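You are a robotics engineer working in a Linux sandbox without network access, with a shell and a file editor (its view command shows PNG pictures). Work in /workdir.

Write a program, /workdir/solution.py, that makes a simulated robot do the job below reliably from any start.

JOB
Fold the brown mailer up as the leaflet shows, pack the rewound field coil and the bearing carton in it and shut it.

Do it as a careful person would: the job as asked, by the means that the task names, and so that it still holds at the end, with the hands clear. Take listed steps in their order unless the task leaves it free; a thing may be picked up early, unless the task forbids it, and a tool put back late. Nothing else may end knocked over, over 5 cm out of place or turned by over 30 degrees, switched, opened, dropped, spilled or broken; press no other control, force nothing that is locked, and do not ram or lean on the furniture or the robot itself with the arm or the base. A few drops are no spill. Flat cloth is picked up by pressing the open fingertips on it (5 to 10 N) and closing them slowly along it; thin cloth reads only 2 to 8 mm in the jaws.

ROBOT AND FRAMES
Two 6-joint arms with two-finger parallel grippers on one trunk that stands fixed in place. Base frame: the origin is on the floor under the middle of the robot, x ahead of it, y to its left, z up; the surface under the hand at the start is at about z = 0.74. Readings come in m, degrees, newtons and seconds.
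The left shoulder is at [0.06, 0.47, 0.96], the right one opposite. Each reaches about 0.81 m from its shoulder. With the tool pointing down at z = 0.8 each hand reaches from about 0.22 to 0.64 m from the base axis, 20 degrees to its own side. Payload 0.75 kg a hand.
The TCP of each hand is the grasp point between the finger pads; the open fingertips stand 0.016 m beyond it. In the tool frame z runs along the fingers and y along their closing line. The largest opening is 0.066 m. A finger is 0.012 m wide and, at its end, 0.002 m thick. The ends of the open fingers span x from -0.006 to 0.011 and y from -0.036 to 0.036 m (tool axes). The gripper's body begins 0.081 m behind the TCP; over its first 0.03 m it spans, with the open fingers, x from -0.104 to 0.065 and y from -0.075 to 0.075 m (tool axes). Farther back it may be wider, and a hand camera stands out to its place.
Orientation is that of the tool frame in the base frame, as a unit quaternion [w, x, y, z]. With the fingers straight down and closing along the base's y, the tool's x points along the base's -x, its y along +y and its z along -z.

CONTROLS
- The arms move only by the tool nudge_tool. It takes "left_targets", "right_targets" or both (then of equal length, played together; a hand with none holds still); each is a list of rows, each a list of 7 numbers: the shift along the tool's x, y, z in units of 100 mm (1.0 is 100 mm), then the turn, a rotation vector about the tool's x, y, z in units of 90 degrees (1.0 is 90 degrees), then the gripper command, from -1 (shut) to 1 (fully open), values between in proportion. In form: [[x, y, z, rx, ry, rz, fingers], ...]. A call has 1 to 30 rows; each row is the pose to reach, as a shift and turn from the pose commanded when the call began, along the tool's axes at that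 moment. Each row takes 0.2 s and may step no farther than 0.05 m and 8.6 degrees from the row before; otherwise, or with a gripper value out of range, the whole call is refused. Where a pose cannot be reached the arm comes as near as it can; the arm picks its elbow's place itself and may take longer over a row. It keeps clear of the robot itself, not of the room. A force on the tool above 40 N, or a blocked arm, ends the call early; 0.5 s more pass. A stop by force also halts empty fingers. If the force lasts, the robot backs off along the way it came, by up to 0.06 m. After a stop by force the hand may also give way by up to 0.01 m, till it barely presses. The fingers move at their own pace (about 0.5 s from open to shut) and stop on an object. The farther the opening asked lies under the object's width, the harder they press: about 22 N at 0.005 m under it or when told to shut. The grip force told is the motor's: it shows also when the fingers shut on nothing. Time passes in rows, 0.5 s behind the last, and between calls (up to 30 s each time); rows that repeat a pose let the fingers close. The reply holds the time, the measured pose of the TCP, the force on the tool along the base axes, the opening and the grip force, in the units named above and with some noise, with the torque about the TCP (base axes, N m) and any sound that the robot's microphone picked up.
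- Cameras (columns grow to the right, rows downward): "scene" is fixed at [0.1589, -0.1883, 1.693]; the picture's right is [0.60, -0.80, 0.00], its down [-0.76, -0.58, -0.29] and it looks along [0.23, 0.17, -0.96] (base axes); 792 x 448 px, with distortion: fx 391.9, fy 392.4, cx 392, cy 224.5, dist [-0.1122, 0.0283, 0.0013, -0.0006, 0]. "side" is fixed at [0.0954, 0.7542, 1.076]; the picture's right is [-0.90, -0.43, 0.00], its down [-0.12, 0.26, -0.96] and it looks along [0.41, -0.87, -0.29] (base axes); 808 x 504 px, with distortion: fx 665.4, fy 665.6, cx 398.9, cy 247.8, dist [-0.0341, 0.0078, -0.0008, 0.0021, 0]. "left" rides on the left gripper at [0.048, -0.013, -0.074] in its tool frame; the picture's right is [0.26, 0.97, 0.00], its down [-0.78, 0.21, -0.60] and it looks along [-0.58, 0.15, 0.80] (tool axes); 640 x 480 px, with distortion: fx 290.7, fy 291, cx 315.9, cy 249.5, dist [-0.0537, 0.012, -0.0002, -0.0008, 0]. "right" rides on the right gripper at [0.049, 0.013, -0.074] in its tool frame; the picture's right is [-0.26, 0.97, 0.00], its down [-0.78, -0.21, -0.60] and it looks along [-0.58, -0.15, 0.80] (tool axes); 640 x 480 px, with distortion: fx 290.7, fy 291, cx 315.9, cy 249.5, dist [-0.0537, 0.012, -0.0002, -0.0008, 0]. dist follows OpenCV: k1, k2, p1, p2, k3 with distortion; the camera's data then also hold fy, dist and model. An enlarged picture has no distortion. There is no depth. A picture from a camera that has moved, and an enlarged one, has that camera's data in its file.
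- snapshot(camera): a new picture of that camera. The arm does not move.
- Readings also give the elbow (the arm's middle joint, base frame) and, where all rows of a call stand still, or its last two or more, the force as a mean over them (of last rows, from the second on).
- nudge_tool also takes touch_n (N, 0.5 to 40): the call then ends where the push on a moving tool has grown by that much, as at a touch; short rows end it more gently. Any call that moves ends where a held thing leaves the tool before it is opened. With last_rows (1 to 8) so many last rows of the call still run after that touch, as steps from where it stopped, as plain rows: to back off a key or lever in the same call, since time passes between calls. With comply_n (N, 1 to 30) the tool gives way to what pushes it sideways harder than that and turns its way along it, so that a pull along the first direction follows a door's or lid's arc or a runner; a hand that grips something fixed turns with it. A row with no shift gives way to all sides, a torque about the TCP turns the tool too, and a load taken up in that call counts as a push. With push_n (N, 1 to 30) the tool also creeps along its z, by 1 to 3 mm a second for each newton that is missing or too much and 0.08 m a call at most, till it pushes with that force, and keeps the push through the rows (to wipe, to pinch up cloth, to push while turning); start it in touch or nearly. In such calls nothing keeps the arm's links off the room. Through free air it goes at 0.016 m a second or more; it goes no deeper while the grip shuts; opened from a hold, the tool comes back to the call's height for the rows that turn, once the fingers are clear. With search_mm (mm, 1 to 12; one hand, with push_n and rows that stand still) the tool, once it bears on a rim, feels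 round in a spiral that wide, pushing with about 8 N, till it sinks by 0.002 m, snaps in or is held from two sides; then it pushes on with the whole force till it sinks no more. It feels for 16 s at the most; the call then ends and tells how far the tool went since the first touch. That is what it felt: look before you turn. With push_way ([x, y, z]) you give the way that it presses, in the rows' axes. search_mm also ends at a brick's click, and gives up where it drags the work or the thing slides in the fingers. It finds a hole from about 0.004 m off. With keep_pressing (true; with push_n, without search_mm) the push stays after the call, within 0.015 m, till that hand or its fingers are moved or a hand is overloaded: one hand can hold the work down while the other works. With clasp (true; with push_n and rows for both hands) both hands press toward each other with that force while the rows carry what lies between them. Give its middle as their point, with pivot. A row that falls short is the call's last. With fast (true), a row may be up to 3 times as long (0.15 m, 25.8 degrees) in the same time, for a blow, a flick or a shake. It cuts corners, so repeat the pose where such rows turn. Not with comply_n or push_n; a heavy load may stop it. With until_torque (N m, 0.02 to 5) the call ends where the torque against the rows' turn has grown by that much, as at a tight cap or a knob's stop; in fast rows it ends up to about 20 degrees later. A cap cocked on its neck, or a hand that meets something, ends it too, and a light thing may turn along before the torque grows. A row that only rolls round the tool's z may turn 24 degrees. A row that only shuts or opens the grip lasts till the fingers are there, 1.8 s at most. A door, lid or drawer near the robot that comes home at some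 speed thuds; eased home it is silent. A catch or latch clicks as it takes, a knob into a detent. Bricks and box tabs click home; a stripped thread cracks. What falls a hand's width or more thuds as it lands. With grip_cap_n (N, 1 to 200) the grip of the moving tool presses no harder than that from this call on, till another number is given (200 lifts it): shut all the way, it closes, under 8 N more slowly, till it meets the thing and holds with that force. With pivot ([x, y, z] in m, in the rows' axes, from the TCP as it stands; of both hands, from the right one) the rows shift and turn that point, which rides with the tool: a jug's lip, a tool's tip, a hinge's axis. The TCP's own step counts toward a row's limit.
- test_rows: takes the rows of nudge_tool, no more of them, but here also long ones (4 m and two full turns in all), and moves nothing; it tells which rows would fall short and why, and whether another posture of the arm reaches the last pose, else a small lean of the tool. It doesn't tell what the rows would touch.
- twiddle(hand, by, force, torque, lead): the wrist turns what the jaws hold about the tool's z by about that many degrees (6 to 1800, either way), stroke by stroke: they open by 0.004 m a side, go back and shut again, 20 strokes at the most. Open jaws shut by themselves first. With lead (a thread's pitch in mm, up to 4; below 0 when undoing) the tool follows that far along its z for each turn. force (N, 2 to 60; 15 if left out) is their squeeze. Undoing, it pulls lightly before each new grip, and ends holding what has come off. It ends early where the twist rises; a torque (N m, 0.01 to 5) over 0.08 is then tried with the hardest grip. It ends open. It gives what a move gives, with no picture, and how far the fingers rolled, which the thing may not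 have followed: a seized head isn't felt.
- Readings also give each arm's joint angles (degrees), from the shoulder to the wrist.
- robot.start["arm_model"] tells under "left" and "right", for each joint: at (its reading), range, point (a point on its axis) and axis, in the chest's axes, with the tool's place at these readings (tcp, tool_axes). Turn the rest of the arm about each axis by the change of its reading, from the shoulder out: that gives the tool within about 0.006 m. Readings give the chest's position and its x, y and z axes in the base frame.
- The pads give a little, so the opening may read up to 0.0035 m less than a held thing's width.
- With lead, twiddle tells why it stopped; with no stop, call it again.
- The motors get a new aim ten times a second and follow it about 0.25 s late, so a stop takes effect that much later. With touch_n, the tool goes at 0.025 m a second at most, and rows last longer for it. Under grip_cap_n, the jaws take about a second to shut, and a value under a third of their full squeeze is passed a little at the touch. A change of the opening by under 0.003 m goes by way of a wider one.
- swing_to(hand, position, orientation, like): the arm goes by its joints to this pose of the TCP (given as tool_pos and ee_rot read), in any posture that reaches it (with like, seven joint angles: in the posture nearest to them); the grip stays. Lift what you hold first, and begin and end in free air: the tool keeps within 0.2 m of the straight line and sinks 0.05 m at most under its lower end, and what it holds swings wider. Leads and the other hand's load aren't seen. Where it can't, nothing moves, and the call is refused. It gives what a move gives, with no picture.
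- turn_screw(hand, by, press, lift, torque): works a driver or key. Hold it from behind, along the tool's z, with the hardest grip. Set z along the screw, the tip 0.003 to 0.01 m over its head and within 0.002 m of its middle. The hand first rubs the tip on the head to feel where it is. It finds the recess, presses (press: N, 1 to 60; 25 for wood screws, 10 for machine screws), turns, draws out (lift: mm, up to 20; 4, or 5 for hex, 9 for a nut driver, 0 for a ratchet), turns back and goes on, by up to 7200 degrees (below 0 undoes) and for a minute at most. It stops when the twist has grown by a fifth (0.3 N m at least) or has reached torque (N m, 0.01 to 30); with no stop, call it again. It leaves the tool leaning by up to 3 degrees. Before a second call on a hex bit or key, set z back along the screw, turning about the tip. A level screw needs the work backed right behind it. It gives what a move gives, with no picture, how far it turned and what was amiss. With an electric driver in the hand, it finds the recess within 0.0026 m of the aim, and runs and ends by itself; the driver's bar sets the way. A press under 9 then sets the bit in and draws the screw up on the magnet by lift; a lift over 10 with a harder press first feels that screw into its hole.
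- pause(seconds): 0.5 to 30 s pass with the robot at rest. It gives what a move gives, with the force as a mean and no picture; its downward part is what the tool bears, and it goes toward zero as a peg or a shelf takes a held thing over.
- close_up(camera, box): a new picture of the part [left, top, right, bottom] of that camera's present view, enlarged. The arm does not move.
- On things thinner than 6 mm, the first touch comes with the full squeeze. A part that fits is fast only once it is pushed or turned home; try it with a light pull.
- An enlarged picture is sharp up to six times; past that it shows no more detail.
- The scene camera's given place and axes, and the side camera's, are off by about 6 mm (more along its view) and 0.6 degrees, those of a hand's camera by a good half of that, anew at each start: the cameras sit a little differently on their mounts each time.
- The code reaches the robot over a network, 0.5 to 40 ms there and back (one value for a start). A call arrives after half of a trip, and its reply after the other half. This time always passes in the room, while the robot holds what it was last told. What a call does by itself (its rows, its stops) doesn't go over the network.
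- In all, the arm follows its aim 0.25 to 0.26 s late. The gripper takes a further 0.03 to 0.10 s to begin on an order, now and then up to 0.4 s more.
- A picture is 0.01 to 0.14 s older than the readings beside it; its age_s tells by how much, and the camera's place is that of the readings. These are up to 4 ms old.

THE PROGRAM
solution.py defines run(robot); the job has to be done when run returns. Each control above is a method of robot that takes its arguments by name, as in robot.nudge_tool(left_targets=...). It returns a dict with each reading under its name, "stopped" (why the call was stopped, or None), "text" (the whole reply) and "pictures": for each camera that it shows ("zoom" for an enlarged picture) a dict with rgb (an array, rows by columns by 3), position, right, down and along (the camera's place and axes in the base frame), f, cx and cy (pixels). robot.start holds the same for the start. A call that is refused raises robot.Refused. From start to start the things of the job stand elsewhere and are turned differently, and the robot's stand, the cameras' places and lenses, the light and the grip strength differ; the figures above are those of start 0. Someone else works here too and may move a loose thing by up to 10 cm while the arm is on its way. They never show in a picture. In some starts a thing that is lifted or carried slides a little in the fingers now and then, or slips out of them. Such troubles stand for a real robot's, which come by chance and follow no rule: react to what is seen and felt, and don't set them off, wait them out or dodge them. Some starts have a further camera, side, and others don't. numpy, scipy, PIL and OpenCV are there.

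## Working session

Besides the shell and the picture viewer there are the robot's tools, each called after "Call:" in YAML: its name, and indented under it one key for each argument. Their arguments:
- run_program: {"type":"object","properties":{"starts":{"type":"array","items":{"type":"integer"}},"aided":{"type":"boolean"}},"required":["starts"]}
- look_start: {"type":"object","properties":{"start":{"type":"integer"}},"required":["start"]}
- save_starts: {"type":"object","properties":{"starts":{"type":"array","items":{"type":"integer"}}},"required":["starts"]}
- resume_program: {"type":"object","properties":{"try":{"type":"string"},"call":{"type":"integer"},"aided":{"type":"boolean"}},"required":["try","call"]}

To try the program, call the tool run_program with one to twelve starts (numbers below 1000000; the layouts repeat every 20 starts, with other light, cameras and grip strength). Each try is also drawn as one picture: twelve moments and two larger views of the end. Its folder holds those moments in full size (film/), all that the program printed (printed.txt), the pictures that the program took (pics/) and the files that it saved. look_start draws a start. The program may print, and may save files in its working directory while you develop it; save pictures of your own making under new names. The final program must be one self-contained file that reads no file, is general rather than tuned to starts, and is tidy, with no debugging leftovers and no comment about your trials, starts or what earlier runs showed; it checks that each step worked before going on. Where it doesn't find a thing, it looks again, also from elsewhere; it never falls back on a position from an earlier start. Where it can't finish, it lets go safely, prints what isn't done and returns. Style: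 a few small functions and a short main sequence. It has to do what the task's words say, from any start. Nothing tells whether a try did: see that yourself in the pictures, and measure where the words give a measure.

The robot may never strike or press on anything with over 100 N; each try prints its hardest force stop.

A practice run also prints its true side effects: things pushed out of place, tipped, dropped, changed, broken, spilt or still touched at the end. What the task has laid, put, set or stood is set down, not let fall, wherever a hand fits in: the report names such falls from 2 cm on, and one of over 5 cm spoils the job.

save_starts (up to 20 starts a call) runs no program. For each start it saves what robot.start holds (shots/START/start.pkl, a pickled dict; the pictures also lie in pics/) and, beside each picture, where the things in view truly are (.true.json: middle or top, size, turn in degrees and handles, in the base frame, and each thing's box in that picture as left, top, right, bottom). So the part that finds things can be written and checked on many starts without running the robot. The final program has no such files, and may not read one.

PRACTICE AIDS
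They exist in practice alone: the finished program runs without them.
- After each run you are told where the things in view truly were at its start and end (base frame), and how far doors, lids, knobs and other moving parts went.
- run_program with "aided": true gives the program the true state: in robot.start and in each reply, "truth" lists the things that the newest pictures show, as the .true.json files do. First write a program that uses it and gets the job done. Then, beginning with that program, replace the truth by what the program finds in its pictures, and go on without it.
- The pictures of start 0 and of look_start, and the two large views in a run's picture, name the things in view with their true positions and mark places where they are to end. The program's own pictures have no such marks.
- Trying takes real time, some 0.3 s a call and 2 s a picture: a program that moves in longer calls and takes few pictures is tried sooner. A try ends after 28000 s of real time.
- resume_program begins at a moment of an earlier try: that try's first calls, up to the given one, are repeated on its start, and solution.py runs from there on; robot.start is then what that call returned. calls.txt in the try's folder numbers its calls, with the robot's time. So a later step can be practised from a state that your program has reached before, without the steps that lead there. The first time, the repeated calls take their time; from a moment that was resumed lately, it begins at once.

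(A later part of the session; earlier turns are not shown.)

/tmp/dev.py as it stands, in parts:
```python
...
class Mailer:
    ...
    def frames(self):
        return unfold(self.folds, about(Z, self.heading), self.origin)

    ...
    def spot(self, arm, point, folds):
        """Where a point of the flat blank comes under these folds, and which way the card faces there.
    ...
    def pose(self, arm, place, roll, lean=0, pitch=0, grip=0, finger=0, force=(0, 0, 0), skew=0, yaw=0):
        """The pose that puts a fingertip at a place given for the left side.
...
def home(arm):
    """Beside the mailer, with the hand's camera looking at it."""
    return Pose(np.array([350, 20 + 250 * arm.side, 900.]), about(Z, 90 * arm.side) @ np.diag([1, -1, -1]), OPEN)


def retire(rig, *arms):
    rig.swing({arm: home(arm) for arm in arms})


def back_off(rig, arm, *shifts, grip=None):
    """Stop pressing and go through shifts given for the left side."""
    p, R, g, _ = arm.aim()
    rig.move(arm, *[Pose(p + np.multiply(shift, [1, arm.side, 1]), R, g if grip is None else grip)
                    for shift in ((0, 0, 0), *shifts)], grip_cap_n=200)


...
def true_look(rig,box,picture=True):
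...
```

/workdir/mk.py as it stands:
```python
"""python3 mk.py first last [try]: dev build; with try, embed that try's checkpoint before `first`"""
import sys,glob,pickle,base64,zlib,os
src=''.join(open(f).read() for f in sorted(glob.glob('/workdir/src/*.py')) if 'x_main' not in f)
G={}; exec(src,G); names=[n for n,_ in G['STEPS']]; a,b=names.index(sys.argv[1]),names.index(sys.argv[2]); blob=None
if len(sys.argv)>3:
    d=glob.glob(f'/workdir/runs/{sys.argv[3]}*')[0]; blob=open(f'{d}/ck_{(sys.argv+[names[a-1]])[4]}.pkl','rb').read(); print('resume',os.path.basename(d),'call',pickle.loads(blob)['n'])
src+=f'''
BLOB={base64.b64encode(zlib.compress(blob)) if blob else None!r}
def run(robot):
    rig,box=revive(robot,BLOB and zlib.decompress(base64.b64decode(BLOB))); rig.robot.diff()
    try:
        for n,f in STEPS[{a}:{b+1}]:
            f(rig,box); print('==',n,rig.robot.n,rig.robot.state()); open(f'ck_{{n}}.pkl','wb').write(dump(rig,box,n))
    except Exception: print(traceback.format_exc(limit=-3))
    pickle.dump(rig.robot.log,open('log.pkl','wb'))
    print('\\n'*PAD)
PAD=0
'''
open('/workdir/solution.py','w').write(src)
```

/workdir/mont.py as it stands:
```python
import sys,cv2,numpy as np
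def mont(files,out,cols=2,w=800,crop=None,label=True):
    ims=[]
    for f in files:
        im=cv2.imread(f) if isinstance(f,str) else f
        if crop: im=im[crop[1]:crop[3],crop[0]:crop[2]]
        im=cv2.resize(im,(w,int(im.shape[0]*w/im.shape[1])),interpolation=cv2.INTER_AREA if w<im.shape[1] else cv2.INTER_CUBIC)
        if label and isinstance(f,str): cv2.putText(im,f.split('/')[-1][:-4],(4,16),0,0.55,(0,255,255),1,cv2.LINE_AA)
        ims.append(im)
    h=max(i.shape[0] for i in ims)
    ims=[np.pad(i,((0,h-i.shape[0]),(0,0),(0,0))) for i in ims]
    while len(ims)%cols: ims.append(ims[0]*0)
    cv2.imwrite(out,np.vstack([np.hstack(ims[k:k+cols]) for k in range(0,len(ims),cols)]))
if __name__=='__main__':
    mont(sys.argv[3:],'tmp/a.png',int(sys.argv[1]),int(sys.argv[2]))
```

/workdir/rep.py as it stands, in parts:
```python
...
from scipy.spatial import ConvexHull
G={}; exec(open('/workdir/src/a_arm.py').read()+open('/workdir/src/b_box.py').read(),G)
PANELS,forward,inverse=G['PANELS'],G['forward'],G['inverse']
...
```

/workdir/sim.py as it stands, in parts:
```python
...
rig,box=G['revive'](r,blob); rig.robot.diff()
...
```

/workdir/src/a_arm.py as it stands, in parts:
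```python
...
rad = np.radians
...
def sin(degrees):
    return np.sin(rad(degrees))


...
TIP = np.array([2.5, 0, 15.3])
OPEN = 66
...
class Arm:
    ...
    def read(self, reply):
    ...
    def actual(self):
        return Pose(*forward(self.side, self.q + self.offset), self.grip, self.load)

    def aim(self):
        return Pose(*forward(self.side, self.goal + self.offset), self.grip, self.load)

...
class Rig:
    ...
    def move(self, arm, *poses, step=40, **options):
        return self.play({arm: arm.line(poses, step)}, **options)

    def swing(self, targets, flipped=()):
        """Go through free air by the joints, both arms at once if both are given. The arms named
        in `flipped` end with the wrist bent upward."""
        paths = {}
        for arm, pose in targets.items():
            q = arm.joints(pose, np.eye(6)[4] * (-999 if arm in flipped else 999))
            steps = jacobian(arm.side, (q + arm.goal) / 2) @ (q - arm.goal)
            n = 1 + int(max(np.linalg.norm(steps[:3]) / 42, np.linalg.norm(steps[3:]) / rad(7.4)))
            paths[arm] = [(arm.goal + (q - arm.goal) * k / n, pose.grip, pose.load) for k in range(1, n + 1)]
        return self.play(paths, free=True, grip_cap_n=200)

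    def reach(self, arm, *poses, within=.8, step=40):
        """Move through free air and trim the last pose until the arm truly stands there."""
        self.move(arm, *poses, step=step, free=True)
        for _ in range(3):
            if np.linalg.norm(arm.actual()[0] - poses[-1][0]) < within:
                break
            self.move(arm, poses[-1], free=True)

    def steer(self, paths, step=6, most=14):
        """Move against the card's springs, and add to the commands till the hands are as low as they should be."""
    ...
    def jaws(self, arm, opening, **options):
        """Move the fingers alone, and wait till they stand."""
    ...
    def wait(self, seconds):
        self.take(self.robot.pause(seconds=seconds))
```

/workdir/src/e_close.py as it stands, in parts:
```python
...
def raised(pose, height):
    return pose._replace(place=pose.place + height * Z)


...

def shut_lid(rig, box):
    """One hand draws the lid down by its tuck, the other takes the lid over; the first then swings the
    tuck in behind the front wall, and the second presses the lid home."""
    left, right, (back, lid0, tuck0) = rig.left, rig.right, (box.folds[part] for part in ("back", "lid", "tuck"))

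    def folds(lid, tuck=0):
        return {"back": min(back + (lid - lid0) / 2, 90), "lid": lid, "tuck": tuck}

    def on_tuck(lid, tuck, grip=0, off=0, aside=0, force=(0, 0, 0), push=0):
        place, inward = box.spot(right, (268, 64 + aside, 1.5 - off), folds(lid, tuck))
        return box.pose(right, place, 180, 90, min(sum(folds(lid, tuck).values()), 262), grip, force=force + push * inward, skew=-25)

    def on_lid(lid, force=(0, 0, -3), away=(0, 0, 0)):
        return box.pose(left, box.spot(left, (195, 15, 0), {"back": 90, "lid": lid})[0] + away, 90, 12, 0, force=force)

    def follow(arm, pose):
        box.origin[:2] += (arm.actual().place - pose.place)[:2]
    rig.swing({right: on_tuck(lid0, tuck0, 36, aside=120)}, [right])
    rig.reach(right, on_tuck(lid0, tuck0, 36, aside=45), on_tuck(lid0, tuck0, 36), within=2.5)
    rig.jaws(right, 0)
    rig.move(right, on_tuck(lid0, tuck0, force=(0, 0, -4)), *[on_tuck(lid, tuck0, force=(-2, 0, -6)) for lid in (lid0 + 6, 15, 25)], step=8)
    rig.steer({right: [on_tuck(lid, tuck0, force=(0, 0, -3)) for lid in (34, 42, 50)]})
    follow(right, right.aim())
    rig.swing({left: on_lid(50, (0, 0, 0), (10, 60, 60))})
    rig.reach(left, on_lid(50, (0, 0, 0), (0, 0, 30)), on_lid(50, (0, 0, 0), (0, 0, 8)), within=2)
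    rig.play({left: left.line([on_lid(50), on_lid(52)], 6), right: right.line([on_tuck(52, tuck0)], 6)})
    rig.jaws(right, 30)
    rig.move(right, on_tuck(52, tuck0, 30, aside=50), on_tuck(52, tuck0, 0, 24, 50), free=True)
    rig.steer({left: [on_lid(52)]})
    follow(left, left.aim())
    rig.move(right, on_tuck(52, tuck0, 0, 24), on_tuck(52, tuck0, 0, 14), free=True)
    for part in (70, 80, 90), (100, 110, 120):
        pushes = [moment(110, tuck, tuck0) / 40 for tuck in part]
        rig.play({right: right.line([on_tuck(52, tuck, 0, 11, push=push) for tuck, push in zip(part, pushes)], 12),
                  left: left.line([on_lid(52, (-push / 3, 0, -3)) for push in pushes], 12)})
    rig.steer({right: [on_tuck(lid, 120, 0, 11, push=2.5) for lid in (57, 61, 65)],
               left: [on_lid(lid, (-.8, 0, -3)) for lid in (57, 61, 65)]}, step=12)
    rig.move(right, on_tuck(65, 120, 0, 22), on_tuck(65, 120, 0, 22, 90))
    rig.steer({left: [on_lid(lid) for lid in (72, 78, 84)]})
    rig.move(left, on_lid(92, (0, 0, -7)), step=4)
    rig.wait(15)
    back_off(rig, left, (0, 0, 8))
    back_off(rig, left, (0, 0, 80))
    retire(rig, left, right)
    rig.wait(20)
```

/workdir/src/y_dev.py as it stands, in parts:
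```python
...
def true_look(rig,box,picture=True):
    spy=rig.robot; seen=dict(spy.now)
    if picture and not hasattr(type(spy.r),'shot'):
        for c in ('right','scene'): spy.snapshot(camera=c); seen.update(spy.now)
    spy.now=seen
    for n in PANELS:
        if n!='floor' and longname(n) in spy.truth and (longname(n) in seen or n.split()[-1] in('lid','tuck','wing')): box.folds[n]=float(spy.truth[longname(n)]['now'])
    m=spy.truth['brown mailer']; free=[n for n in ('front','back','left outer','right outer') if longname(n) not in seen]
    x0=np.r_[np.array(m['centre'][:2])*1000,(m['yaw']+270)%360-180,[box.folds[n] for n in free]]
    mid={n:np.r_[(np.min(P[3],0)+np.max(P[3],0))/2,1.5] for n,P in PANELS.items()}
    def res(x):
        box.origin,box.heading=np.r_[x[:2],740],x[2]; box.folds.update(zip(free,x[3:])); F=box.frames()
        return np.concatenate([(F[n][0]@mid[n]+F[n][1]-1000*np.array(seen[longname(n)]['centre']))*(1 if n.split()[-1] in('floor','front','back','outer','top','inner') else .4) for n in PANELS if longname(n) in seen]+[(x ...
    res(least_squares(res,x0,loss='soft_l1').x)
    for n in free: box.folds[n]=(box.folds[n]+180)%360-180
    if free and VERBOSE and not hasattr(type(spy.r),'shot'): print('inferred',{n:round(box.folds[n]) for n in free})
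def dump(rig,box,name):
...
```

View /workdir/tmp/a.png

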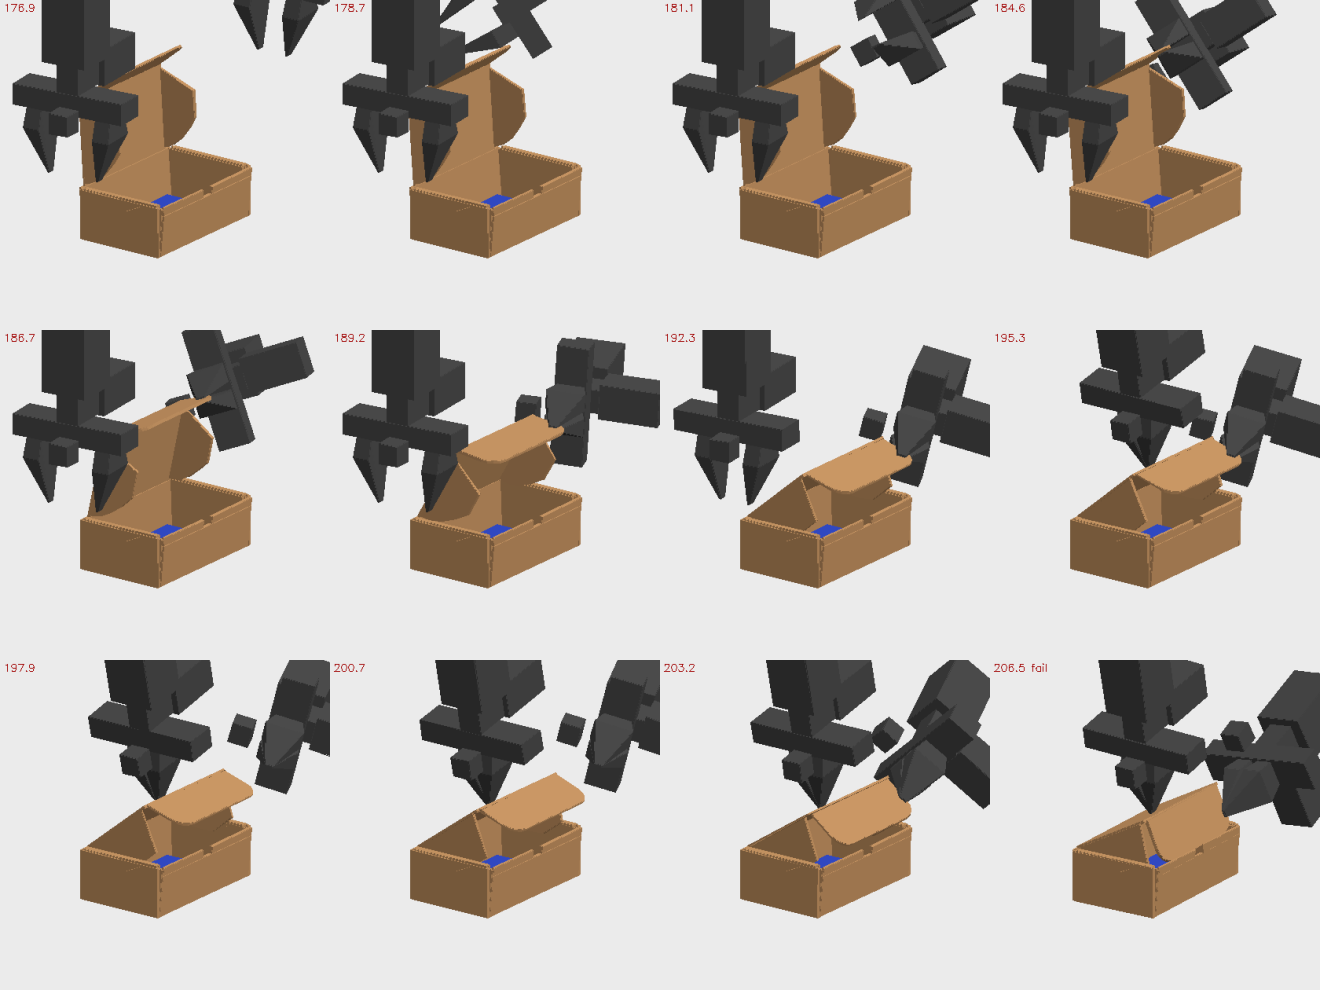

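```bash
cd /workdir; cp src/e_close.py tmp/e_close_v4.bak
python3 - <<'E'
s=open('src/e_close.py').read()
s=s[:s.index('def shut_lid')]+'''def shut_lid(rig, box):
    """One hand draws the lid down by its tuck; the other takes over astride their corner, squeezes it till
    the tuck clears the front wall, and presses the lid home."""
    left, right, (back, lid0, tuck0) = rig.left, rig.right, (box.folds[part] for part in ("back", "lid", "tuck"))

    def folds(lid):
        return {"back": min(back + (lid - lid0) / 2, 90), "lid": lid}

    def on_tuck(lid, tuck, grip=0, aside=0, force=(0, 0, 0)):
        place, _ = box.spot(right, (268, 64 + aside, 1.5), folds(lid) | {"tuck": tuck})
        return box.pose(right, place, 180, 90, sum(folds(lid).values()) + tuck, grip, force=force, skew=-25)

    def on_lid(lid, pitch, grip, press=3, away=(0, 0, 0)):
        place, lean = box.spot(left, (188, 20, 0), folds(lid))[0], np.interp(pitch, [-17, 10, 26], [27, 10, 4])
        return box.pose(left, place + 5 * sin(lean) * Z + away, 90, lean, pitch, grip, 1, -press * Z)

    def astride(lid, tuck, slack=0, press=3, away=(0, 0, 0)):
        du, _, dz = box.spot(left, (188, 20, 0), folds(lid))[0] - box.spot(left, (256, 20, 0), folds(lid) | {"tuck": tuck})[0]
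        return on_lid(lid, np.degrees(np.arctan2(dz, du)), np.hypot(du, dz) + slack, press, X * slack / 2 + away)
    def where():
        keep = box.origin.copy(), box.heading, dict(box.folds); p, R = left.actual()[:2]
        true_look(rig, box, False); F = box.frames(); out = []
        for name, f in ("tuck", -1), ("lid", 1):
            out.append(F[name][0].T @ (p + R @ (TIP + Y * f * left.opening / 2) - F[name][1]) - [228.6, 0, 0])
        print('   fingers', np.round(out, 1).tolist()); box.origin, box.heading, box.folds = keep
    rig.swing({right: on_tuck(lid0, tuck0, 36, 120)}, [right])
    rig.reach(right, on_tuck(lid0, tuck0, 36, 45), on_tuck(lid0, tuck0, 36), within=2.5)
    rig.jaws(right, 0)
    rig.move(right, on_tuck(lid0, tuck0, force=(0, 0, -4)), *[on_tuck(lid, tuck0 + lid / 2, force=(-2, 0, -6)) for lid in (lid0 + 6, 15, 25)], step=8)
    rig.steer({right: [on_tuck(lid, tuck, force=(0, 0, -2)) for lid, tuck in ((34, 78), (42, 86), (49, 94))]})
    box.origin[:2] += (right.actual().place - right.aim().place)[:2]
    rig.swing({left: astride(49, 94, 14, 0, (0, 80, 70))})
    rig.reach(left, astride(49, 94, 14, 0, (0, 0, 45)), astride(49, 94, 14, 0), within=2); where()
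    rig.move(left, astride(49, 94, 0, 1)); where()
    rig.jaws(right, 10)
    rig.move(left, astride(50, 98)); where()
    back_off(rig, right, (0, 30, 0), (0, 120, 30))
    for stage in (51, 108), (52, 118), (61, 118), (70, 118):
        rig.steer({left: [astride(*stage)]}); where()
    rig.move(left, on_lid(72, 15, 55), on_lid(74, 8, OPEN), step=3); where()
    rig.steer({left: [on_lid(83, 5, OPEN)]}, step=4); where()
    rig.move(left, on_lid(92, 5, OPEN, 7), step=4); where()
    rig.wait(15)
    back_off(rig, left, (0, 0, 8))
    back_off(rig, left, (0, 0, 80))
    retire(rig, left, right)
    rig.wait(20)
'''
open('src/e_close.py','w').write(s)
E
python3 sim.py lid lid klid=2.5 tag='"b"' frm='"a"' views='((120,20),)' film=3 span=.40 2>&1 | tail -50| cut -c1-200;  python3 sim.py lid lid mu=0.6 tag='"b"' frm='"a"' views='((120,20),)' film=3 span=.40 2>&1 | tail -32| cut -c1-200
```

```text
93 t182 R24 tip(37,-184,198.2) e(-0.3,0.1,-0.0) op36.0 | B=85
94 t184 R5 tip(37,-64,198.3) e(-0.2,0.1,0.0) op36.0 | 
95 t184 R2 tip(39,-64,199.0) e(0.9,0.2,0.8) op3.4 | L=0 T=55
96 t185 R2 tip(39,-64,199.0) e(0.9,0.2,0.8) op3.4 | 
97 t188 R13 tip(-36,-64,158.2) e(-6.8,0.0,-3.9) op3.5 | B=91 L=27 T=67
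98 t191 R11 tip(-50,-63,106.6) e(-0.7,1.3,1.9) op3.5 | L=46 T=92 at=(361,35,0,h-4,t0)
99 t193 L5 tip(-19,100,185.2) e(-0.4,-0.4,0.0) op63.5 | T=93 rw=94 at=(360,36,1,h-3,t0)
100 t194 L6 tip(-20,19,115.1) e(-0.8,-0.7,-0.0) op63.5 | at=(359,36,1,h-3,t0)
   fingers [[30.5, 19.4, -3.1], [-47.2, 15.4, -6.3]]
101 t195 L1 tip(-21,18,115.5) e(-1.9,-1.8,1.0) op51.0 | L=47 lo=89 rw=95 at=(361,35,0,h-3,t0)
   fingers [[27.6, 19.3, -1.0], [-39.9, 16.2, -1.1]]
102 t196 R2 tip(-50,-64,106.0) e(-1.6,0.9,1.4) op9.8 | rw=96 at=(362,35,0,h-2,t0)
103 t197 L1 tip(-22,19,114.4) e(-2.4,-1.1,1.8) op50.3 | L=48 lo=90
   fingers [[28.0, 19.1, -0.8], [-38.9, 16.4, -1.0]]
104 t198 R5 tip(-36,-185,134.6) e(-0.1,0.1,-0.0) op10.0 | L=47 T=95 rw=95 at=(361,33,0,h-2,t0)
105 t199 L1 tip(-21,17,112.4) e(-3.6,-3.1,2.6) op44.5 | L=48 T=104 at=(360,33,0,h-2,t0)
106 t200 L1 tip(-21,17,112.1) e(-3.6,-2.7,2.3) op44.5 | L=49 at=(361,34,0,h-2,t0)
107 t200 L1 tip(-21,16,111.8) e(-3.6,-3.4,2.0) op44.5 | at=(361,33,0,h-3,t0)
   fingers [[26.9, 19.2, -0.7], [-38.1, 16.6, -0.8]]
108 t201 L1 tip(-21,16,107.5) e(-5.1,-4.3,-0.1) op40.5 | L=52 T=112 at=(361,33,0,h-2,t0)
   fingers [[25.7, 19.0, -0.6], [-38.2, 16.1, -0.5]]
109 t202 L3 tip(-27,15,94.3) e(-5.4,-4.7,-0.9) op40.5 | L=61 ro=89 at=(362,33,0,h-2,t0)
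   fingers [[25.7, 18.9, -0.6], [-38.3, 15.7, -0.3]]
110 t203 L3 tip(-31,15,80.8) e(-5.6,-4.7,-1.6) op40.5 | L=71 at=(362,34,0,h-1,t0)
   fingers [[25.9, 18.9, -0.5], [-38.2, 15.5, -0.1]]
111 t205 L5 tip(-37,14,84.9) e(3.9,-5.6,3.7) op66.1 | L=68 T=100 ro=90 at=(365,32,0,h-2,t0)
   fingers [[28.1, 20.5, -19.0], [-41.4, 14.8, -0.6]]
112 t206 L3 tip(-41,14,75.4) e(3.1,-6.2,2.8) op66.1 | L=79 T=96
113 t206 L1 tip(-41,13,72.8) e(2.6,-6.2,0.2) op66.1 | L=81 T=95
   fingers [[11.4, 19.7, -21.9], [-41.7, 14.8, -1.0]]
114 t208 L3 tip(-42,14,61.2) e(2.5,-6.0,-0.7) op66.0 | L=91 T=88 at=(365,32,0,h-3,t0)
   fingers [[3.1, 19.7, -22.2], [-41.9, 14.8, -1.0]]
115 t222 | 
116 t223 L2 tip(-43,16,66.1) e(1.3,-3.9,-3.8) op66.0 | L=87 T=91 at=(364,34,0,h-2,t0)
117 t224 L3 tip(-45,20,142.2) e(0.3,0.3,-7.7) op66.0 | B=88 L=67 T=97 at=(361,37,0,h-2,t0)
118 t230 L24 tip(-36,237,137.0) e(0.1,0.4,-7.8) op66.0 R24 tip(17,-265,144.8) e(0.2,-0.2,0.1) op66.0 | B=85 L=51 T=57 lo=89
119 t250 | 
== lid 73s q4>2 F=85 B=85 L=51 T=57 lfe=90 lbe=90 lw=95 lo=89 lt=89 li=90 rfe=90 rbe=90 rw=95 ro=90 rt=89 ri=90 at=(361,37,0,h-2,t0) 
    R-f1 / tuck 14.6; R-f-1 / tuck 14.1; R wing / R-f1 8.7; L-f-1 / tuck 8.7; L-f1 / lid 17.1 
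    near: 
100 t193 L5 tip(-19,100,185.2) e(-0.4,-0.4,0.0) op63.5 | 
101 t195 L6 tip(-20,19,115.1) e(-0.8,-0.7,-0.0) op63.5 | 
   fingers [[29.0, 19.5, -6.2], [-44.1, 15.9, -6.0]]
102 t196 L1 tip(-20,19,115.4) e(-1.1,-1.4,0.9) op49.6 | at=(363,33,1,h-3,t1)
   fingers [[25.5, 19.2, -2.1], [-37.2, 16.8, -1.2]]
103 t197 R2 tip(-48,-65,104.8) e(-1.6,-1.2,0.3) op10.0 | L=50 T=82 at=(364,33,0,h-3,t0)
104 t197 L1 tip(-24,18,111.4) e(-4.4,-2.1,-1.1) op48.2 | L=54 T=80
   fingers [[23.3, 19.2, -1.1], [-34.4, 16.6, -1.2]]
105 t199 R5 tip(-34,-183,137.7) e(-0.1,0.2,3.1) op10.0 | T=79 at=(365,33,0,h-3,t0)
106 t200 L1 tip(-25,17,107.6) e(-7.3,-3.1,-2.2) op43.9 | L=58 T=74 at=(368,32,0,h-3,t0)
107 t200 L1 tip(-24,17,109.6) e(-6.0,-3.1,-0.2) op43.9 | T=73 at=(369,32,0,h-3,t0)
   fingers [[21.3, 18.4, -1.1], [-28.4, 16.2, -1.9]]
108 t201 L1 tip(-23,17,107.7) e(-6.4,-3.2,0.2) op39.4 | L=60 T=71 at=(373,31,0,h-4,t0)
   fingers [[20.2, 18.2, -1.0], [-24.3, 16.5, -1.4]]
109 t202 L3 tip(-29,17,94.8) e(-6.9,-3.3,-0.4) op39.3 | L=68 T=68
   fingers [[20.8, 18.3, -0.7], [-23.0, 16.8, -1.7]]
110 t203 L3 tip(-33,17,81.2) e(-7.3,-2.6,-1.1) op39.3 | L=75
   fingers [[22.3, 19.1, -0.5], [-22.0, 17.8, -1.2]]
111 t205 L5 tip(-39,21,83.0) e(2.2,1.0,1.8) op66.1 | L=73 T=55 at=(372,32,0,h-4,t0)
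   fingers [[36.8, 22.5, -8.6], [-31.1, 19.7, -0.8]]
112 t206 L3 tip(-42,21,74.5) e(2.2,1.0,1.9) op66.1 | L=81
   fingers [[29.1, 22.5, -18.7], [-31.2, 19.8, -1.0]]
113 t207 L3 tip(-42,21,68.4) e(2.3,0.9,6.5) op65.9 | L=86 T=30
   fingers [[33.0, 22.5, -9.0], [-31.3, 19.8, -0.9]]
114 t222 | T=29 lo=89
115 t223 L2 tip(-41,20,74.1) e(3.6,0.3,4.2) op66.1 | L=81 T=45
116 t224 L4 tip(-45,20,152.0) e(0.3,0.1,2.1) op66.0 | L=50 T=48 at=(370,33,0,h-3,t0)
117 t229 L24 tip(-34,239,146.8) e(0.2,0.4,2.1) op66.0 R24 tip(19,-264,147.8) e(0.2,-0.1,3.1) op66.0 | 
118 t249 | 
== lid 73s q4>1 F=85 B=91 L=50 T=48 lfe=90 lbe=90 lw=95 lo=89 lt=89 li=90 rfe=90 rbe=90 rw=95 ro=90 rt=89 ri=90 at=(370,33,0,h-3,t0) 
    R-f1 / tuck 12.3; R-f-1 / tuck 13.5; R wing / R-f1 1.6; L-f-1 / tuck 3.7; L-f1 / lid 12.3 
    near: 
```

```bash
cd /workdir; sed -i "s/if free and VERBOSE and not hasattr/if free and picture and VERBOSE and not hasattr/" src/y_dev.py; python3 mk.py lid lid 040 wingL
```

```text
resume 040_start0 call 350
```

Call:
resume_program:
  try: "040_start0"
  call: 350
  aided: true

```text
start 0: the program ran to its end; ended at 705 s after 29 calls; force stops 0; side effects: none; picture: runs/045_start0/film.png
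truly, at the start (base frame, m): brown mailer middle [0.349, 0.038, 0.741], turned -70.0 degrees; rewound field coil middle [0.471, -0.202, 0.748], turned -18.0 degrees; brown mailer inside top [0.353, 0.039, 0.743], turned -70.0 degrees; bearing carton middle [0.356, -0.248, 0.748], turned -115.0 degrees; brown mailer right inner wall middle [0.417, -0.144, 0.741], turned to 0.0 degrees (shut 90.0, open 0.0); brown mailer right wall top middle [0.405, -0.112, 0.741], turned to 0.0 degrees (shut 90.0, open 0.0); brown mailer right front ear middle [0.308, -0.1, 0.741], turned to -0.0 degrees (shut 90.0, open 0.0); brown mailer right outer wall middle [0.393, -0.08, 0.741], turned to -0.0 degrees (shut 90.0, open 0.0); brown mailer left outer wall middle [0.306, 0.155, 0.741], turned to -0.0 degrees (shut 90.0, open 0.0); brown mailer left back ear middle [0.391, 0.176, 0.741], turned to 0.0 degrees (shut 90.0, open 0.0); brown mailer left wall top middle [0.294, 0.188, 0.741], turned to 0.0 degrees (shut 90.0, open 0.0); brown mailer back wall middle [0.432, 0.068, 0.741], turned to -0.0 degrees (shut 90.0, open 0.0); brown mailer left front ear middle [0.228, 0.115, 0.741], turned to -0.0 degrees (shut 90.0, open 0.0); brown mailer front wall middle [0.267, 0.007, 0.741], turned to 0.0 degrees (shut 90.0, open 0.0); brown mailer left inner wall middle [0.282, 0.22, 0.741], turned to 0.0 degrees (shut 90.0, open 0.0); brown mailer right back ear middle [0.47, -0.04, 0.741], turned to 0.0 degrees (shut 90.0, open 0.0)
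truly, at the end (base frame, m): brown mailer middle [0.365, 0.039, 0.741], turned -87.0 degrees; rewound field coil middle [0.373, 0.074, 0.751], turned 0.0 degrees; brown mailer inside top [0.369, 0.039, 0.743], turned -87.0 degrees; bearing carton middle [0.374, 0.011, 0.751], turned 2.0 degrees; yellow pilot lamp middle [0.37, 0.351, 0.763], turned -90.0 degrees; red link plug middle [0.31, 0.349, 0.762], turned -90.0 degrees; brown mailer left wall top middle [0.36, 0.129, 0.805], turned to 82.7 degrees (shut 90.0, open 0.0); brown mailer left lid wing middle [0.357, 0.12, 0.816], turned to 91.0 degrees (shut 90.0, open 0.0); red pilot lamp middle [0.37, 0.395, 0.763], turned -90.0 degrees; brown mailer left outer wall middle [0.36, 0.133, 0.773], turned to 89.6 degrees (shut 90.0, open 0.0); blue link plug middle [0.31, 0.395, 0.762], turned -90.0 degrees; brown mailer left front ear middle [0.326, 0.127, 0.774], turned to 89.5 degrees (shut 90.0, open 0.0); brown mailer left inner wall middle [0.36, 0.125, 0.774], turned to 96.6 degrees (shut 90.0, open 0.0); lamp block middle [0.34, 0.395, 0.747], turned -90.0 degrees; brown mailer right wall top middle [0.37, -0.051, 0.805], turned to 88.9 degrees (shut 90.0, open 0.0); brown mailer right back ear middle [0.401, -0.049, 0.771], turned to 89.5 degrees (shut 90.0, open 0.0)
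truly, parts that move: brown mailer right inner wall turns from 90 (shut) to 0 (open) degrees: 0 at the start, 0 to 90.4 on the way, 90.4 at the end; brown mailer right wall top turns from 90 (shut) to 0 (open) degrees: 0 at the start, 0 to 89 on the way, 88.9 at the end; brown mailer right front ear turns from 90 (shut) to 0 (open) degrees: -0 at the start, -0 to 89.5 on the way, 89.5 at the end; brown mailer right outer wall turns from 90 (shut) to 0 (open) degrees: -0 at the start, -0 to 89.6 on the way, 89.6 at the end; brown mailer left outer wall turns from 90 (shut) to 0 (open) degrees: -0 at the start, -0 to 89.6 on the way, 89.6 at the end; brown mailer left back ear turns from 90 (shut) to 0 (open) degrees: 0 at the start, 0 to 89.5 on the way, 89.5 at the end; brown mailer left wall top turns from 90 (shut) to 0 (open) degrees: 0 at the start, 0 to 82.9 on the way, 82.7 at the end; brown mailer back wall turns from 90 (shut) to 0 (open) degrees: -0 at the start, -0 to 91.2 on the way, 91.2 at the end
 L5 tip(-18,101,183.8) e(0.7,1.4,-1.3) op65.8 | L=52 T=88
361 t668 L6 tip(-18,20,114.1) e(0.5,-0.2,-1.0) op65.8 | rw=107
   fingers [[30.2, 20.2, -11.7], [-41.1, 21.1, -4.3]]
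362 t670 L1 tip(-17,21,113.5) e(1.7,0.7,-1.0) op50.5 | L=51 T=89 at=(355,38,1,h2,t0)
   fingers [[24.8, 21.0, -2.7], [-37.4, 21.5, -1.5]]
363 t671 R2 tip(-49,-64,105.6) e(-1.8,-1.6,1.3) op9.9 | L=52 T=82 rw=99 at=(358,39,0,h3,t0)
364 t672 L1 tip(-18,21,113.0) e(0.4,1.0,0.5) op48.4 | L=53 at=(358,39,1,h4,t0)
   fingers [[25.4, 21.9, -2.0], [-33.1, 20.6, -0.9]]
365 t674 R5 tip(-49,-180,142.9) e(2.1,1.8,8.3) op10.2 | T=81 rw=93 at=(359,39,0,h4,t0)
366 t675 L1 tip(-22,20,107.6) e(-4.7,0.4,-2.2) op44.0 | L=58
367 t676 L1 tip(-22,20,107.7) e(-4.4,0.2,-2.1) op44.0 | 
368 t677 L1 tip(-22,20,108.2) e(-4.1,0.1,-1.6) op43.8 | 
   fingers [[20.0, 21.7, -1.9], [-30.8, 20.3, -2.4]]
369 t677 L1 tip(-20,21,108.3) e(-3.5,1.1,0.8) op40.0 | T=80 at=(364,40,0,h3,t0)
   fingers [[20.0, 21.0, -2.1], [-26.0, 20.7, -1.8]]
370 t679 L3 tip(-26,20,97.1) e(-3.7,0.0,1.8) op39.9 | L=65 T=77
   fingers [[21.6, 19.9, -1.7], [-24.2, 19.8, -1.6]]
371 t680 L3 tip(-30,21,83.6) e(-4.4,0.5,1.4) op39.8 | L=73 T=74
   fingers [[22.7, 20.3, -1.3], [-23.0, 20.3, -1.3]]
372 t681 L5 tip(-39,23,83.3) e(2.2,2.4,2.1) op66.4 | L=74 T=58 at=(365,40,0,h3,t0)
   fingers [[35.9, 22.4, -15.1], [-28.3, 22.3, -2.1]]
373 t682 L3 tip(-43,23,75.2) e(1.6,2.4,2.6) op66.4 | L=82
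374 t683 L1 tip(-43,23,73.0) e(1.5,2.6,0.5) op66.4 | L=83 T=51
   fingers [[30.4, 22.8, -22.0], [-27.9, 22.4, -1.8]]
375 t684 L3 tip(-43,22,66.9) e(2.0,2.2,5.0) op66.3 | F=85 L=87 T=12
   fingers [[37.6, 21.7, -2.3], [-28.3, 22.1, -1.7]]
376 t700 | li=97
377 t701 L2 tip(-42,21,70.2) e(2.4,1.3,0.3) op66.4 | L=85 T=29 at=(365,39,0,h3,t0)
378 t702 L3 tip(-46,20,148.3) e(-0.7,-0.2,-1.5) op66.4 | L=54 T=33
STOP 379 None ['right hand out of reach, approached as far as the arm can']
379 t705 L25 tip(10,234,144.5) e(-0.5,0.1,-0.2) op66.4 R25 tip(146,-238,139.8) e(143.1,25.8,-10.9) op65.9 | 
Traceback (most recent call last):
  File "solution.py", line 257, in swing
    return self.play(paths, free=True, grip_cap_n=200)
           ~~~~~~~~~^^^^^^^^^^^^^^^^^^^^^^^^^^^^^^^^^^
  File "solution.py", line 240, in play
    done = self.send(plans, **options)
  File "solution.py", line 223, in send
    raise Trouble(f"a move fell short: {short[0]}")
<run_path>.Trouble: a move fell short: row 13 (row 13: the arm can't take that pose from this posture; short by 0.004 m and 3.0 degrees)
```

```bash
cd /workdir; cat runs/045*/printed.txt | cut -c1-200
```

```text
inferred {'front': 86, 'back': 88, 'right outer': 90}
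353 t655 R25 tip(33,-183,195.3) e(-1.2,0.6,-1.3) op35.7 | rbe=90 at=(351,40,0,h2,t0)
354 t656 R5 tip(33,-63,196.7) e(-1.0,0.7,0.1) op35.7 | L=-1 T=57 rfe=90 ro=90 ri=90
355 t658 R2 tip(34,-63,194.7) e(-0.6,0.8,-1.9) op1.9 | L=-2 T=55 at=(353,39,1,h3,t0)
356 t658 R2 tip(34,-63,194.7) e(-0.6,0.8,-1.9) op1.9 | 
357 t661 R12 tip(-51,-67,140.3) e(-21.3,-2.5,-18.8) op2.2 | F=86 L=42 T=56 at=(352,38,0,h3,t0)
358 t664 R11 tip(-54,-66,98.4) e(-4.3,-1.7,-5.9) op2.3 | B=91 L=56 T=86 rw=105 at=(356,37,1,h1,t0)
359 t665 R1 tip(-53,-66,103.6) e(-3.0,-1.8,-0.7) op2.1 | L=53 T=87 rw=106 at=(357,37,1,h1,t1)
360 t667 L5 tip(-18,101,183.8) e(0.7,1.4,-1.3) op65.8 | L=52 T=88
361 t668 L6 tip(-18,20,114.1) e(0.5,-0.2,-1.0) op65.8 | rw=107
   fingers [[30.2, 20.2, -11.7], [-41.1, 21.1, -4.3]]
362 t670 L1 tip(-17,21,113.5) e(1.7,0.7,-1.0) op50.5 | L=51 T=89 at=(355,38,1,h2,t0)
   fingers [[24.8, 21.0, -2.7], [-37.4, 21.5, -1.5]]
363 t671 R2 tip(-49,-64,105.6) e(-1.8,-1.6,1.3) op9.9 | L=52 T=82 rw=99 at=(358,39,0,h3,t0)
364 t672 L1 tip(-18,21,113.0) e(0.4,1.0,0.5) op48.4 | L=53 at=(358,39,1,h4,t0)
   fingers [[25.4, 21.9, -2.0], [-33.1, 20.6, -0.9]]
365 t674 R5 tip(-49,-180,142.9) e(2.1,1.8,8.3) op10.2 | T=81 rw=93 at=(359,39,0,h4,t0)
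366 t675 L1 tip(-22,20,107.6) e(-4.7,0.4,-2.2) op44.0 | L=58
367 t676 L1 tip(-22,20,107.7) e(-4.4,0.2,-2.1) op44.0 | 
368 t677 L1 tip(-22,20,108.2) e(-4.1,0.1,-1.6) op43.8 | 
   fingers [[20.0, 21.7, -1.9], [-30.8, 20.3, -2.4]]
369 t677 L1 tip(-20,21,108.3) e(-3.5,1.1,0.8) op40.0 | T=80 at=(364,40,0,h3,t0)
   fingers [[20.0, 21.0, -2.1], [-26.0, 20.7, -1.8]]
370 t679 L3 tip(-26,20,97.1) e(-3.7,0.0,1.8) op39.9 | L=65 T=77
   fingers [[21.6, 19.9, -1.7], [-24.2, 19.8, -1.6]]
371 t680 L3 tip(-30,21,83.6) e(-4.4,0.5,1.4) op39.8 | L=73 T=74
   fingers [[22.7, 20.3, -1.3], [-23.0, 20.3, -1.3]]
372 t681 L5 tip(-39,23,83.3) e(2.2,2.4,2.1) op66.4 | L=74 T=58 at=(365,40,0,h3,t0)
   fingers [[35.9, 22.4, -15.1], [-28.3, 22.3, -2.1]]
373 t682 L3 tip(-43,23,75.2) e(1.6,2.4,2.6) op66.4 | L=82
374 t683 L1 tip(-43,23,73.0) e(1.5,2.6,0.5) op66.4 | L=83 T=51
   fingers [[30.4, 22.8, -22.0], [-27.9, 22.4, -1.8]]
375 t684 L3 tip(-43,22,66.9) e(2.0,2.2,5.0) op66.3 | F=85 L=87 T=12
   fingers [[37.6, 21.7, -2.3], [-28.3, 22.1, -1.7]]
376 t700 | li=97
377 t701 L2 tip(-42,21,70.2) e(2.4,1.3,0.3) op66.4 | L=85 T=29 at=(365,39,0,h3,t0)
378 t702 L3 tip(-46,20,148.3) e(-0.7,-0.2,-1.5) op66.4 | L=54 T=33
STOP 379 None ['right hand out of reach, approached as far as the arm can']
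379 t705 L25 tip(10,234,144.5) e(-0.5,0.1,-0.2) op66.4 R25 tip(146,-238,139.8) e(143.1,25.8,-10.9) op65.9 | 
Traceback (most recent call last):
  File "solution.py", line 257, in swing
    return self.play(paths, free=True, grip_cap_n=200)
           ~~~~~~~~~^^^^^^^^^^^^^^^^^^^^^^^^^^^^^^^^^^
  File "solution.py", line 240, in play
    done = self.send(plans, **options)
  File "solution.py", line 223, in send
    raise Trouble(f"a move fell short: {short[0]}")
<run_path>.Trouble: a move fell short: row 13 (row 13: the arm can't take that pose from this posture; short by 0.004 m and 3.0 degrees)
```

```bash
cd /workdir; cp src/e_close.py tmp/e_close_v5.bak
python3 - <<'E'
s=open('src/a_arm.py').read()
s=s.replace('''            paths[arm] = [(arm.goal + (q - arm.goal) * k / n, pose.grip, pose.load) for k in range(1, n + 1)]
''','''            share = np.tile(np.arange(1, n + 1)[:, None] / n, 6)
            if q[4] * arm.goal[4] < 0:  # the forearm must not roll while the wrist passes through straight
                before, at, after = np.sort(np.clip((rad([-16, 0, 16]) - arm.goal[4]) / (q - arm.goal)[4], .01, .99))
                share[:, 3] = np.interp(share[:, 3], [0, before, after, 1], [0, at, at, 1])
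            paths[arm] = [(arm.goal + (q - arm.goal) * row, pose.grip, pose.load) for row in share]
''')
open('src/a_arm.py','w').write(s)
s=open('src/e_close.py').read()
s=s[:s.index('def shut_lid')]+'''def shut_lid(rig, box):
    """One hand takes the tuck by its edge and leads it in behind the front wall; the other presses the lid home."""
    left, right, (back, lid0, tuck0) = rig.left, rig.right, (box.folds[part] for part in ("back", "lid", "tuck"))

    def folds(lid):
        return {"back": min(back + (lid - lid0) / 2, 90), "lid": lid}

    def on_tuck(lid, tuck, grip=0, aside=0, force=(0, 0, 0)):
        place, _ = box.spot(right, (268, 67 + aside, 1.5), folds(lid) | {"tuck": tuck})
        return box.pose(right, place, 180, 90, sum(folds(lid).values()) + tuck, grip, force=force, skew=-25)

    def on_lid(lid, press=2, away=(0, 0, 0)):
        return box.pose(left, box.spot(left, (200, 10, 0), folds(lid))[0] + away, 90, 10, force=-press * Z)
    rig.swing({right: on_tuck(lid0, tuck0, 36, 120)}, [right])
    rig.reach(right, on_tuck(lid0, tuck0, 36, 45), on_tuck(lid0, tuck0, 36), within=2)
    rig.jaws(right, 0)
    rig.move(right, *[on_tuck(lid, tuck0 + lid / 2, force=(-.5, 0, -2.5)) for lid in (lid0 + 6, 15, 25)], step=8)
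    for stages in ((34, 80), (42, 92), (48, 102)), ((51, 114),), ((57, 114), (64, 114)):
        rig.steer({right: [on_tuck(*stage, force=(0, 0, -1.5)) for stage in stages]})
    box.origin[:2] += (right.actual().place - right.aim().place)[:2]
    rig.swing({left: on_lid(64, 0, (10, 80, 70))})
    rig.reach(left, on_lid(64, 0, (0, 0, 35)), on_lid(64, 0, (0, 0, 8)), within=2)
    rig.move(left, on_lid(65), step=4)
    rig.move(right, on_tuck(64, 107, 10))
    rig.steer({left: [on_lid(67)]})
    rig.move(right, on_tuck(64, 107, 10, 30), raised(on_tuck(64, 107, 10, 120), 40))
    rig.steer({left: [on_lid(75), on_lid(83)]}, step=4)
    rig.move(left, on_lid(92, 6), step=4)
    rig.wait(15)
    back_off(rig, left, (0, 0, 8))
    back_off(rig, left, (0, 0, 80))
    retire(rig, left, right)
    rig.wait(20)
'''
open('src/e_close.py','w').write(s)
E
python3 sim.py lid lid mu=0.35 mc=0.35 tag='"b"' frm='"a"' views='((120,20),)' film=3 span=.40 2>&1 | tail -32| cut -c1-200; python3 mk.py lid lid 040 wingL
```

```text
93 t182 R25 tip(37,-187,198.2) e(-0.3,0.1,-0.0) op36.0 | 
94 t184 R5 tip(37,-67,198.3) e(-0.2,0.1,0.0) op36.0 | 
95 t185 R2 tip(38,-67,198.3) e(-0.1,0.1,0.0) op3.4 | 
96 t186 R2 tip(38,-67,198.3) e(-0.1,0.1,0.0) op3.4 | 
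97 t188 R12 tip(-33,-67,160.6) e(-3.6,0.1,-1.6) op3.4 | B=91 L=26 T=66
98 t191 R12 tip(-48,-67,101.2) e(-3.5,-0.2,-2.1) op3.5 | L=50 T=95 at=(366,34,3,h-3,t2)
99 t192 R1 tip(-47,-67,103.8) e(-2.8,0.1,0.5) op3.5 | L=48 at=(368,35,4,h-3,t4)
100 t193 R2 tip(-43,-67,95.0) e(-4.6,0.1,0.0) op3.5 | L=52 at=(389,35,15,h-1,t15)
101 t194 R5 tip(-43,-69,70.8) e(-0.5,-2.4,-2.0) op3.5 | B=85 L=22 T=75 lo=89 at=(483,19,60,h18,t85)
102 t196 L5 tip(-6,89,171.2) e(-0.9,-0.9,0.0) op-1.0 | at=(483,19,60,h19,t85)
103 t197 L5 tip(-16,9,111.5) e(-0.9,-1.3,2.4) op-1.1 | B=86 L=23 T=73 at=(483,18,62,h32,t86)
104 t198 L2 tip(-16,9,110.6) e(-0.8,-1.0,1.5) op-1.1 | T=72 at=(483,18,64,h40,t86)
105 t199 L3 tip(-15,12,99.9) e(0.4,1.6,-0.0) op-1.1 | F=88 B=91 T=64 lo=90 at=(484,17,75,h81,t89)
106 t200 R1 tip(-47,-69,71.9) e(0.4,-1.8,-1.4) op10.0 | F=86 B=88 T=53 at=(488,10,57,h-10,t86)
107 t201 L1 tip(-17,12,94.7) e(0.1,1.8,-2.6) op-1.0 | F=87 at=(488,10,57,h-5,t87)
108 t202 L1 tip(-17,11,96.6) e(0.4,0.7,-0.7) op-1.0 | F=86 at=(488,10,57,h-10,t86)
109 t203 R4 tip(-48,-187,115.5) e(-0.1,0.2,2.1) op10.0 | 
110 t204 L6 tip(-24,12,74.8) e(-0.2,2.2,-1.0) op-1.0 | F=90 B=91 L=25 at=(484,11,57,h-19,t90)
111 t206 L4 tip(-27,13,59.4) e(-3.3,2.6,-3.7) op-1.1 | L=30 T=47 at=(489,10,57,h-10,t90)
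112 t221 | 
113 t222 L2 tip(-24,11,73.1) e(0.5,0.6,1.9) op-1.0 | L=26
114 t223 L4 tip(-23,11,153.0) e(0.6,0.5,1.8) op-1.0 | lo=89
115 t229 L26 tip(-37,241,146.9) e(0.2,0.8,2.2) op66.0 R26 tip(17,-262,146.8) e(0.2,-0.2,2.1) op66.0 | 
116 t249 | B=90
== lid 72s q4>1 F=90 B=90 L=26 T=47 lfe=90 lbe=90 lw=95 lo=89 lt=89 li=90 rfe=90 rbe=90 rw=95 ro=90 rt=89 ri=90 at=(489,10,57,h-10,t90) 
    R-f1 / tuck 12.6; R-f-1 / tuck 12.2; R wing / R-f1 1.1; L-f1 / lid 4.1 
    near: 
resume 040_start0 call 350
```

```bash
cd /workdir
python3 - <<'E'
s=open('src/e_close.py').read()
s=s[:s.index('    def on_lid(lid, press=2')]+'''    def on_lid(lid, press=2, away=(0, 0, 0)):
        place, inward = box.spot(left, (178, 0, 0), folds(lid))
        return box.pose(left, place + away, 90, 12, force=press * (inward - Z) / 2)

    def both(*stages):
        rig.steer({right: [on_tuck(*stage) for stage in stages], left: [on_lid(lid, 3) for lid, _ in stages]}, step=20)
    rig.swing({right: on_tuck(lid0, tuck0, 36, 120)}, [right])
    rig.reach(right, on_tuck(lid0, tuck0, 36, 45), on_tuck(lid0, tuck0, 36), within=2)
    rig.jaws(right, 0)
    rig.move(right, *[on_tuck(lid, tuck0, force=(-.5, 0, -2.5)) for lid in (lid0 + 6, 15, 25)], step=8)
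    rig.steer({right: [on_tuck(lid, tuck0 + 8, force=(0, 0, -1.5)) for lid in (34, 42, 50)]})
    box.origin[:2] += (right.actual().place - right.aim().place)[:2]
    rig.swing({left: on_lid(50, 0, (10, 80, 70))})
    rig.reach(left, on_lid(50, 0, (8, 0, 35)), on_lid(50, 0, (4, 0, 7)), within=2)
    rig.move(left, on_lid(50), step=4)
    both(*[(50, tuck) for tuck in (73, 80, 87, 94)])
    both((50, 101), (51, 108), (52, 115))
    both((56, 115), (60, 115), (64, 115))
    rig.move(right, on_tuck(64, 107, 10))
    rig.steer({left: [on_lid(67)]})
    rig.move(right, on_tuck(64, 107, 10, 30), raised(on_tuck(64, 107, 10, 120), 40))
    rig.steer({left: [on_lid(75, 3), on_lid(83, 3)]}, step=4)
    rig.move(left, on_lid(92, 8), step=4)
    rig.wait(15)
    back_off(rig, left, (0, 0, 8))
    back_off(rig, left, (0, 0, 80))
    retire(rig, left, right)
    rig.wait(20)
'''
open('src/e_close.py','w').write(s)
E
python3 sim.py lid lid mu=0.35 mc=0.35 tag='"b"' frm='"a"' views='((120,20),)' film=3 span=.40 2>&1 | tail -32| cut -c1-200; python3 mk.py lid lid 040 wingL
```

```text
93 t182 R25 tip(37,-187,198.2) e(-0.3,0.1,-0.0) op36.0 | 
94 t184 R5 tip(37,-67,198.3) e(-0.2,0.1,0.0) op36.0 | 
95 t185 R2 tip(38,-67,198.3) e(-0.1,0.1,0.0) op3.4 | 
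96 t186 R2 tip(38,-67,198.3) e(-0.1,0.1,0.0) op3.4 | 
97 t188 R9 tip(-28,-67,170.6) e(0.2,0.1,-0.2) op3.5 | B=91 L=23 T=56
98 t190 R11 tip(-64,-67,120.4) e(-0.0,0.1,0.5) op3.4 | L=48 T=64
99 t192 L6 tip(22,79,173.3) e(-0.7,-0.7,-0.0) op-1.0 | 
100 t194 L5 tip(16,-1,110.3) e(-0.5,-0.5,0.0) op-1.0 | 
101 t195 L3 tip(13,-0,103.3) e(0.4,-0.2,0.1) op-1.1 | L=49 T=62
102 t196 L5 tip(12,0,102.6) e(-0.7,0.4,-0.7) op-1.1 R5 tip(-54,-67,101.4) e(-3.4,0.0,-1.3) op3.5 | L=50 T=91 at=(361,32,0,h-6,t0)
103 t198 L5 tip(11,1,101.1) e(-0.6,0.6,-0.5) op-1.1 R5 tip(-46,-68,89.0) e(-7.1,-0.5,-4.1) op3.8 | L=56 T=100 lo=89 rw=96 at=(367,37,6,h1,t5)
104 t198 L1 tip(12,0,103.1) e(0.7,0.5,1.4) op-1.1 R1 tip(-46,-67,92.7) e(-7.2,0.0,-0.4) op3.8 | L=54 T=101 lo=90 at=(368,37,7,h1,t6)
105 t200 L3 tip(8,-1,94.0) e(3.5,-0.9,2.5) op-1.1 R3 tip(-47,-68,73.0) e(-4.6,-1.1,0.3) op3.9 | L=65 T=102 lo=89 rw=98 at=(366,36,7,h1,t5)
106 t200 L1 tip(8,-1,93.6) e(2.9,-1.0,2.1) op-1.1 R1 tip(-47,-68,72.6) e(-4.8,-1.0,-0.2) op3.9 | rw=99 at=(365,36,7,h1,t5)
107 t201 L1 tip(8,-1,93.1) e(2.9,-1.1,1.6) op-1.1 R1 tip(-47,-68,72.5) e(-4.8,-1.0,-0.3) op3.9 | rw=100 at=(365,36,6,h1,t5)
108 t202 R2 tip(-49,-68,76.0) e(-0.8,-0.7,2.7) op10.0 | L=64 T=100 rw=97 at=(360,38,0,h1,t0)
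109 t203 L1 tip(7,1,89.5) e(3.6,0.8,0.8) op-1.1 | lo=90
110 t204 R4 tip(-48,-187,117.4) e(-0.1,0.2,4.0) op10.0 | rw=95
111 t206 L6 tip(2,0,70.2) e(2.9,0.4,-3.0) op-1.1 | L=86 T=92 lo=89
112 t206 L1 tip(-1,2,70.2) e(0.8,1.6,-2.9) op-1.1 | 
113 t207 L1 tip(-4,1,70.7) e(-2.2,1.2,-2.4) op-1.0 | 
114 t208 L1 tip(-3,1,73.2) e(-1.4,0.4,0.0) op-1.0 | 
115 t209 L3 tip(-3,2,65.0) e(-1.4,2.0,1.1) op-1.0 | L=91 T=88
116 t224 | 
117 t225 L2 tip(-2,0,76.3) e(0.5,0.2,4.3) op-1.0 | 
118 t226 L4 tip(-2,0,156.2) e(0.5,0.2,4.3) op-1.0 | 
119 t232 L26 tip(-37,238,149.0) e(0.1,0.3,4.3) op66.0 R26 tip(16,-264,148.7) e(0.3,-0.1,4.0) op66.0 | 
120 t252 | 
== lid 75s q4>1 F=85 B=91 L=91 T=88 lfe=90 lbe=90 lw=95 lo=89 lt=89 li=90 rfe=90 rbe=90 rw=95 ro=90 rt=89 ri=90 at=(360,38,0,h1,t0) 
    R-f1 / tuck 22.2; R-f-1 / tuck 15.4; L-f-1 / lid 7.4; R wing / R-f1 7.5; R top / R-f1 3.3; L-f1 / lid 7.7 
    near: 
resume 040_start0 call 350
```

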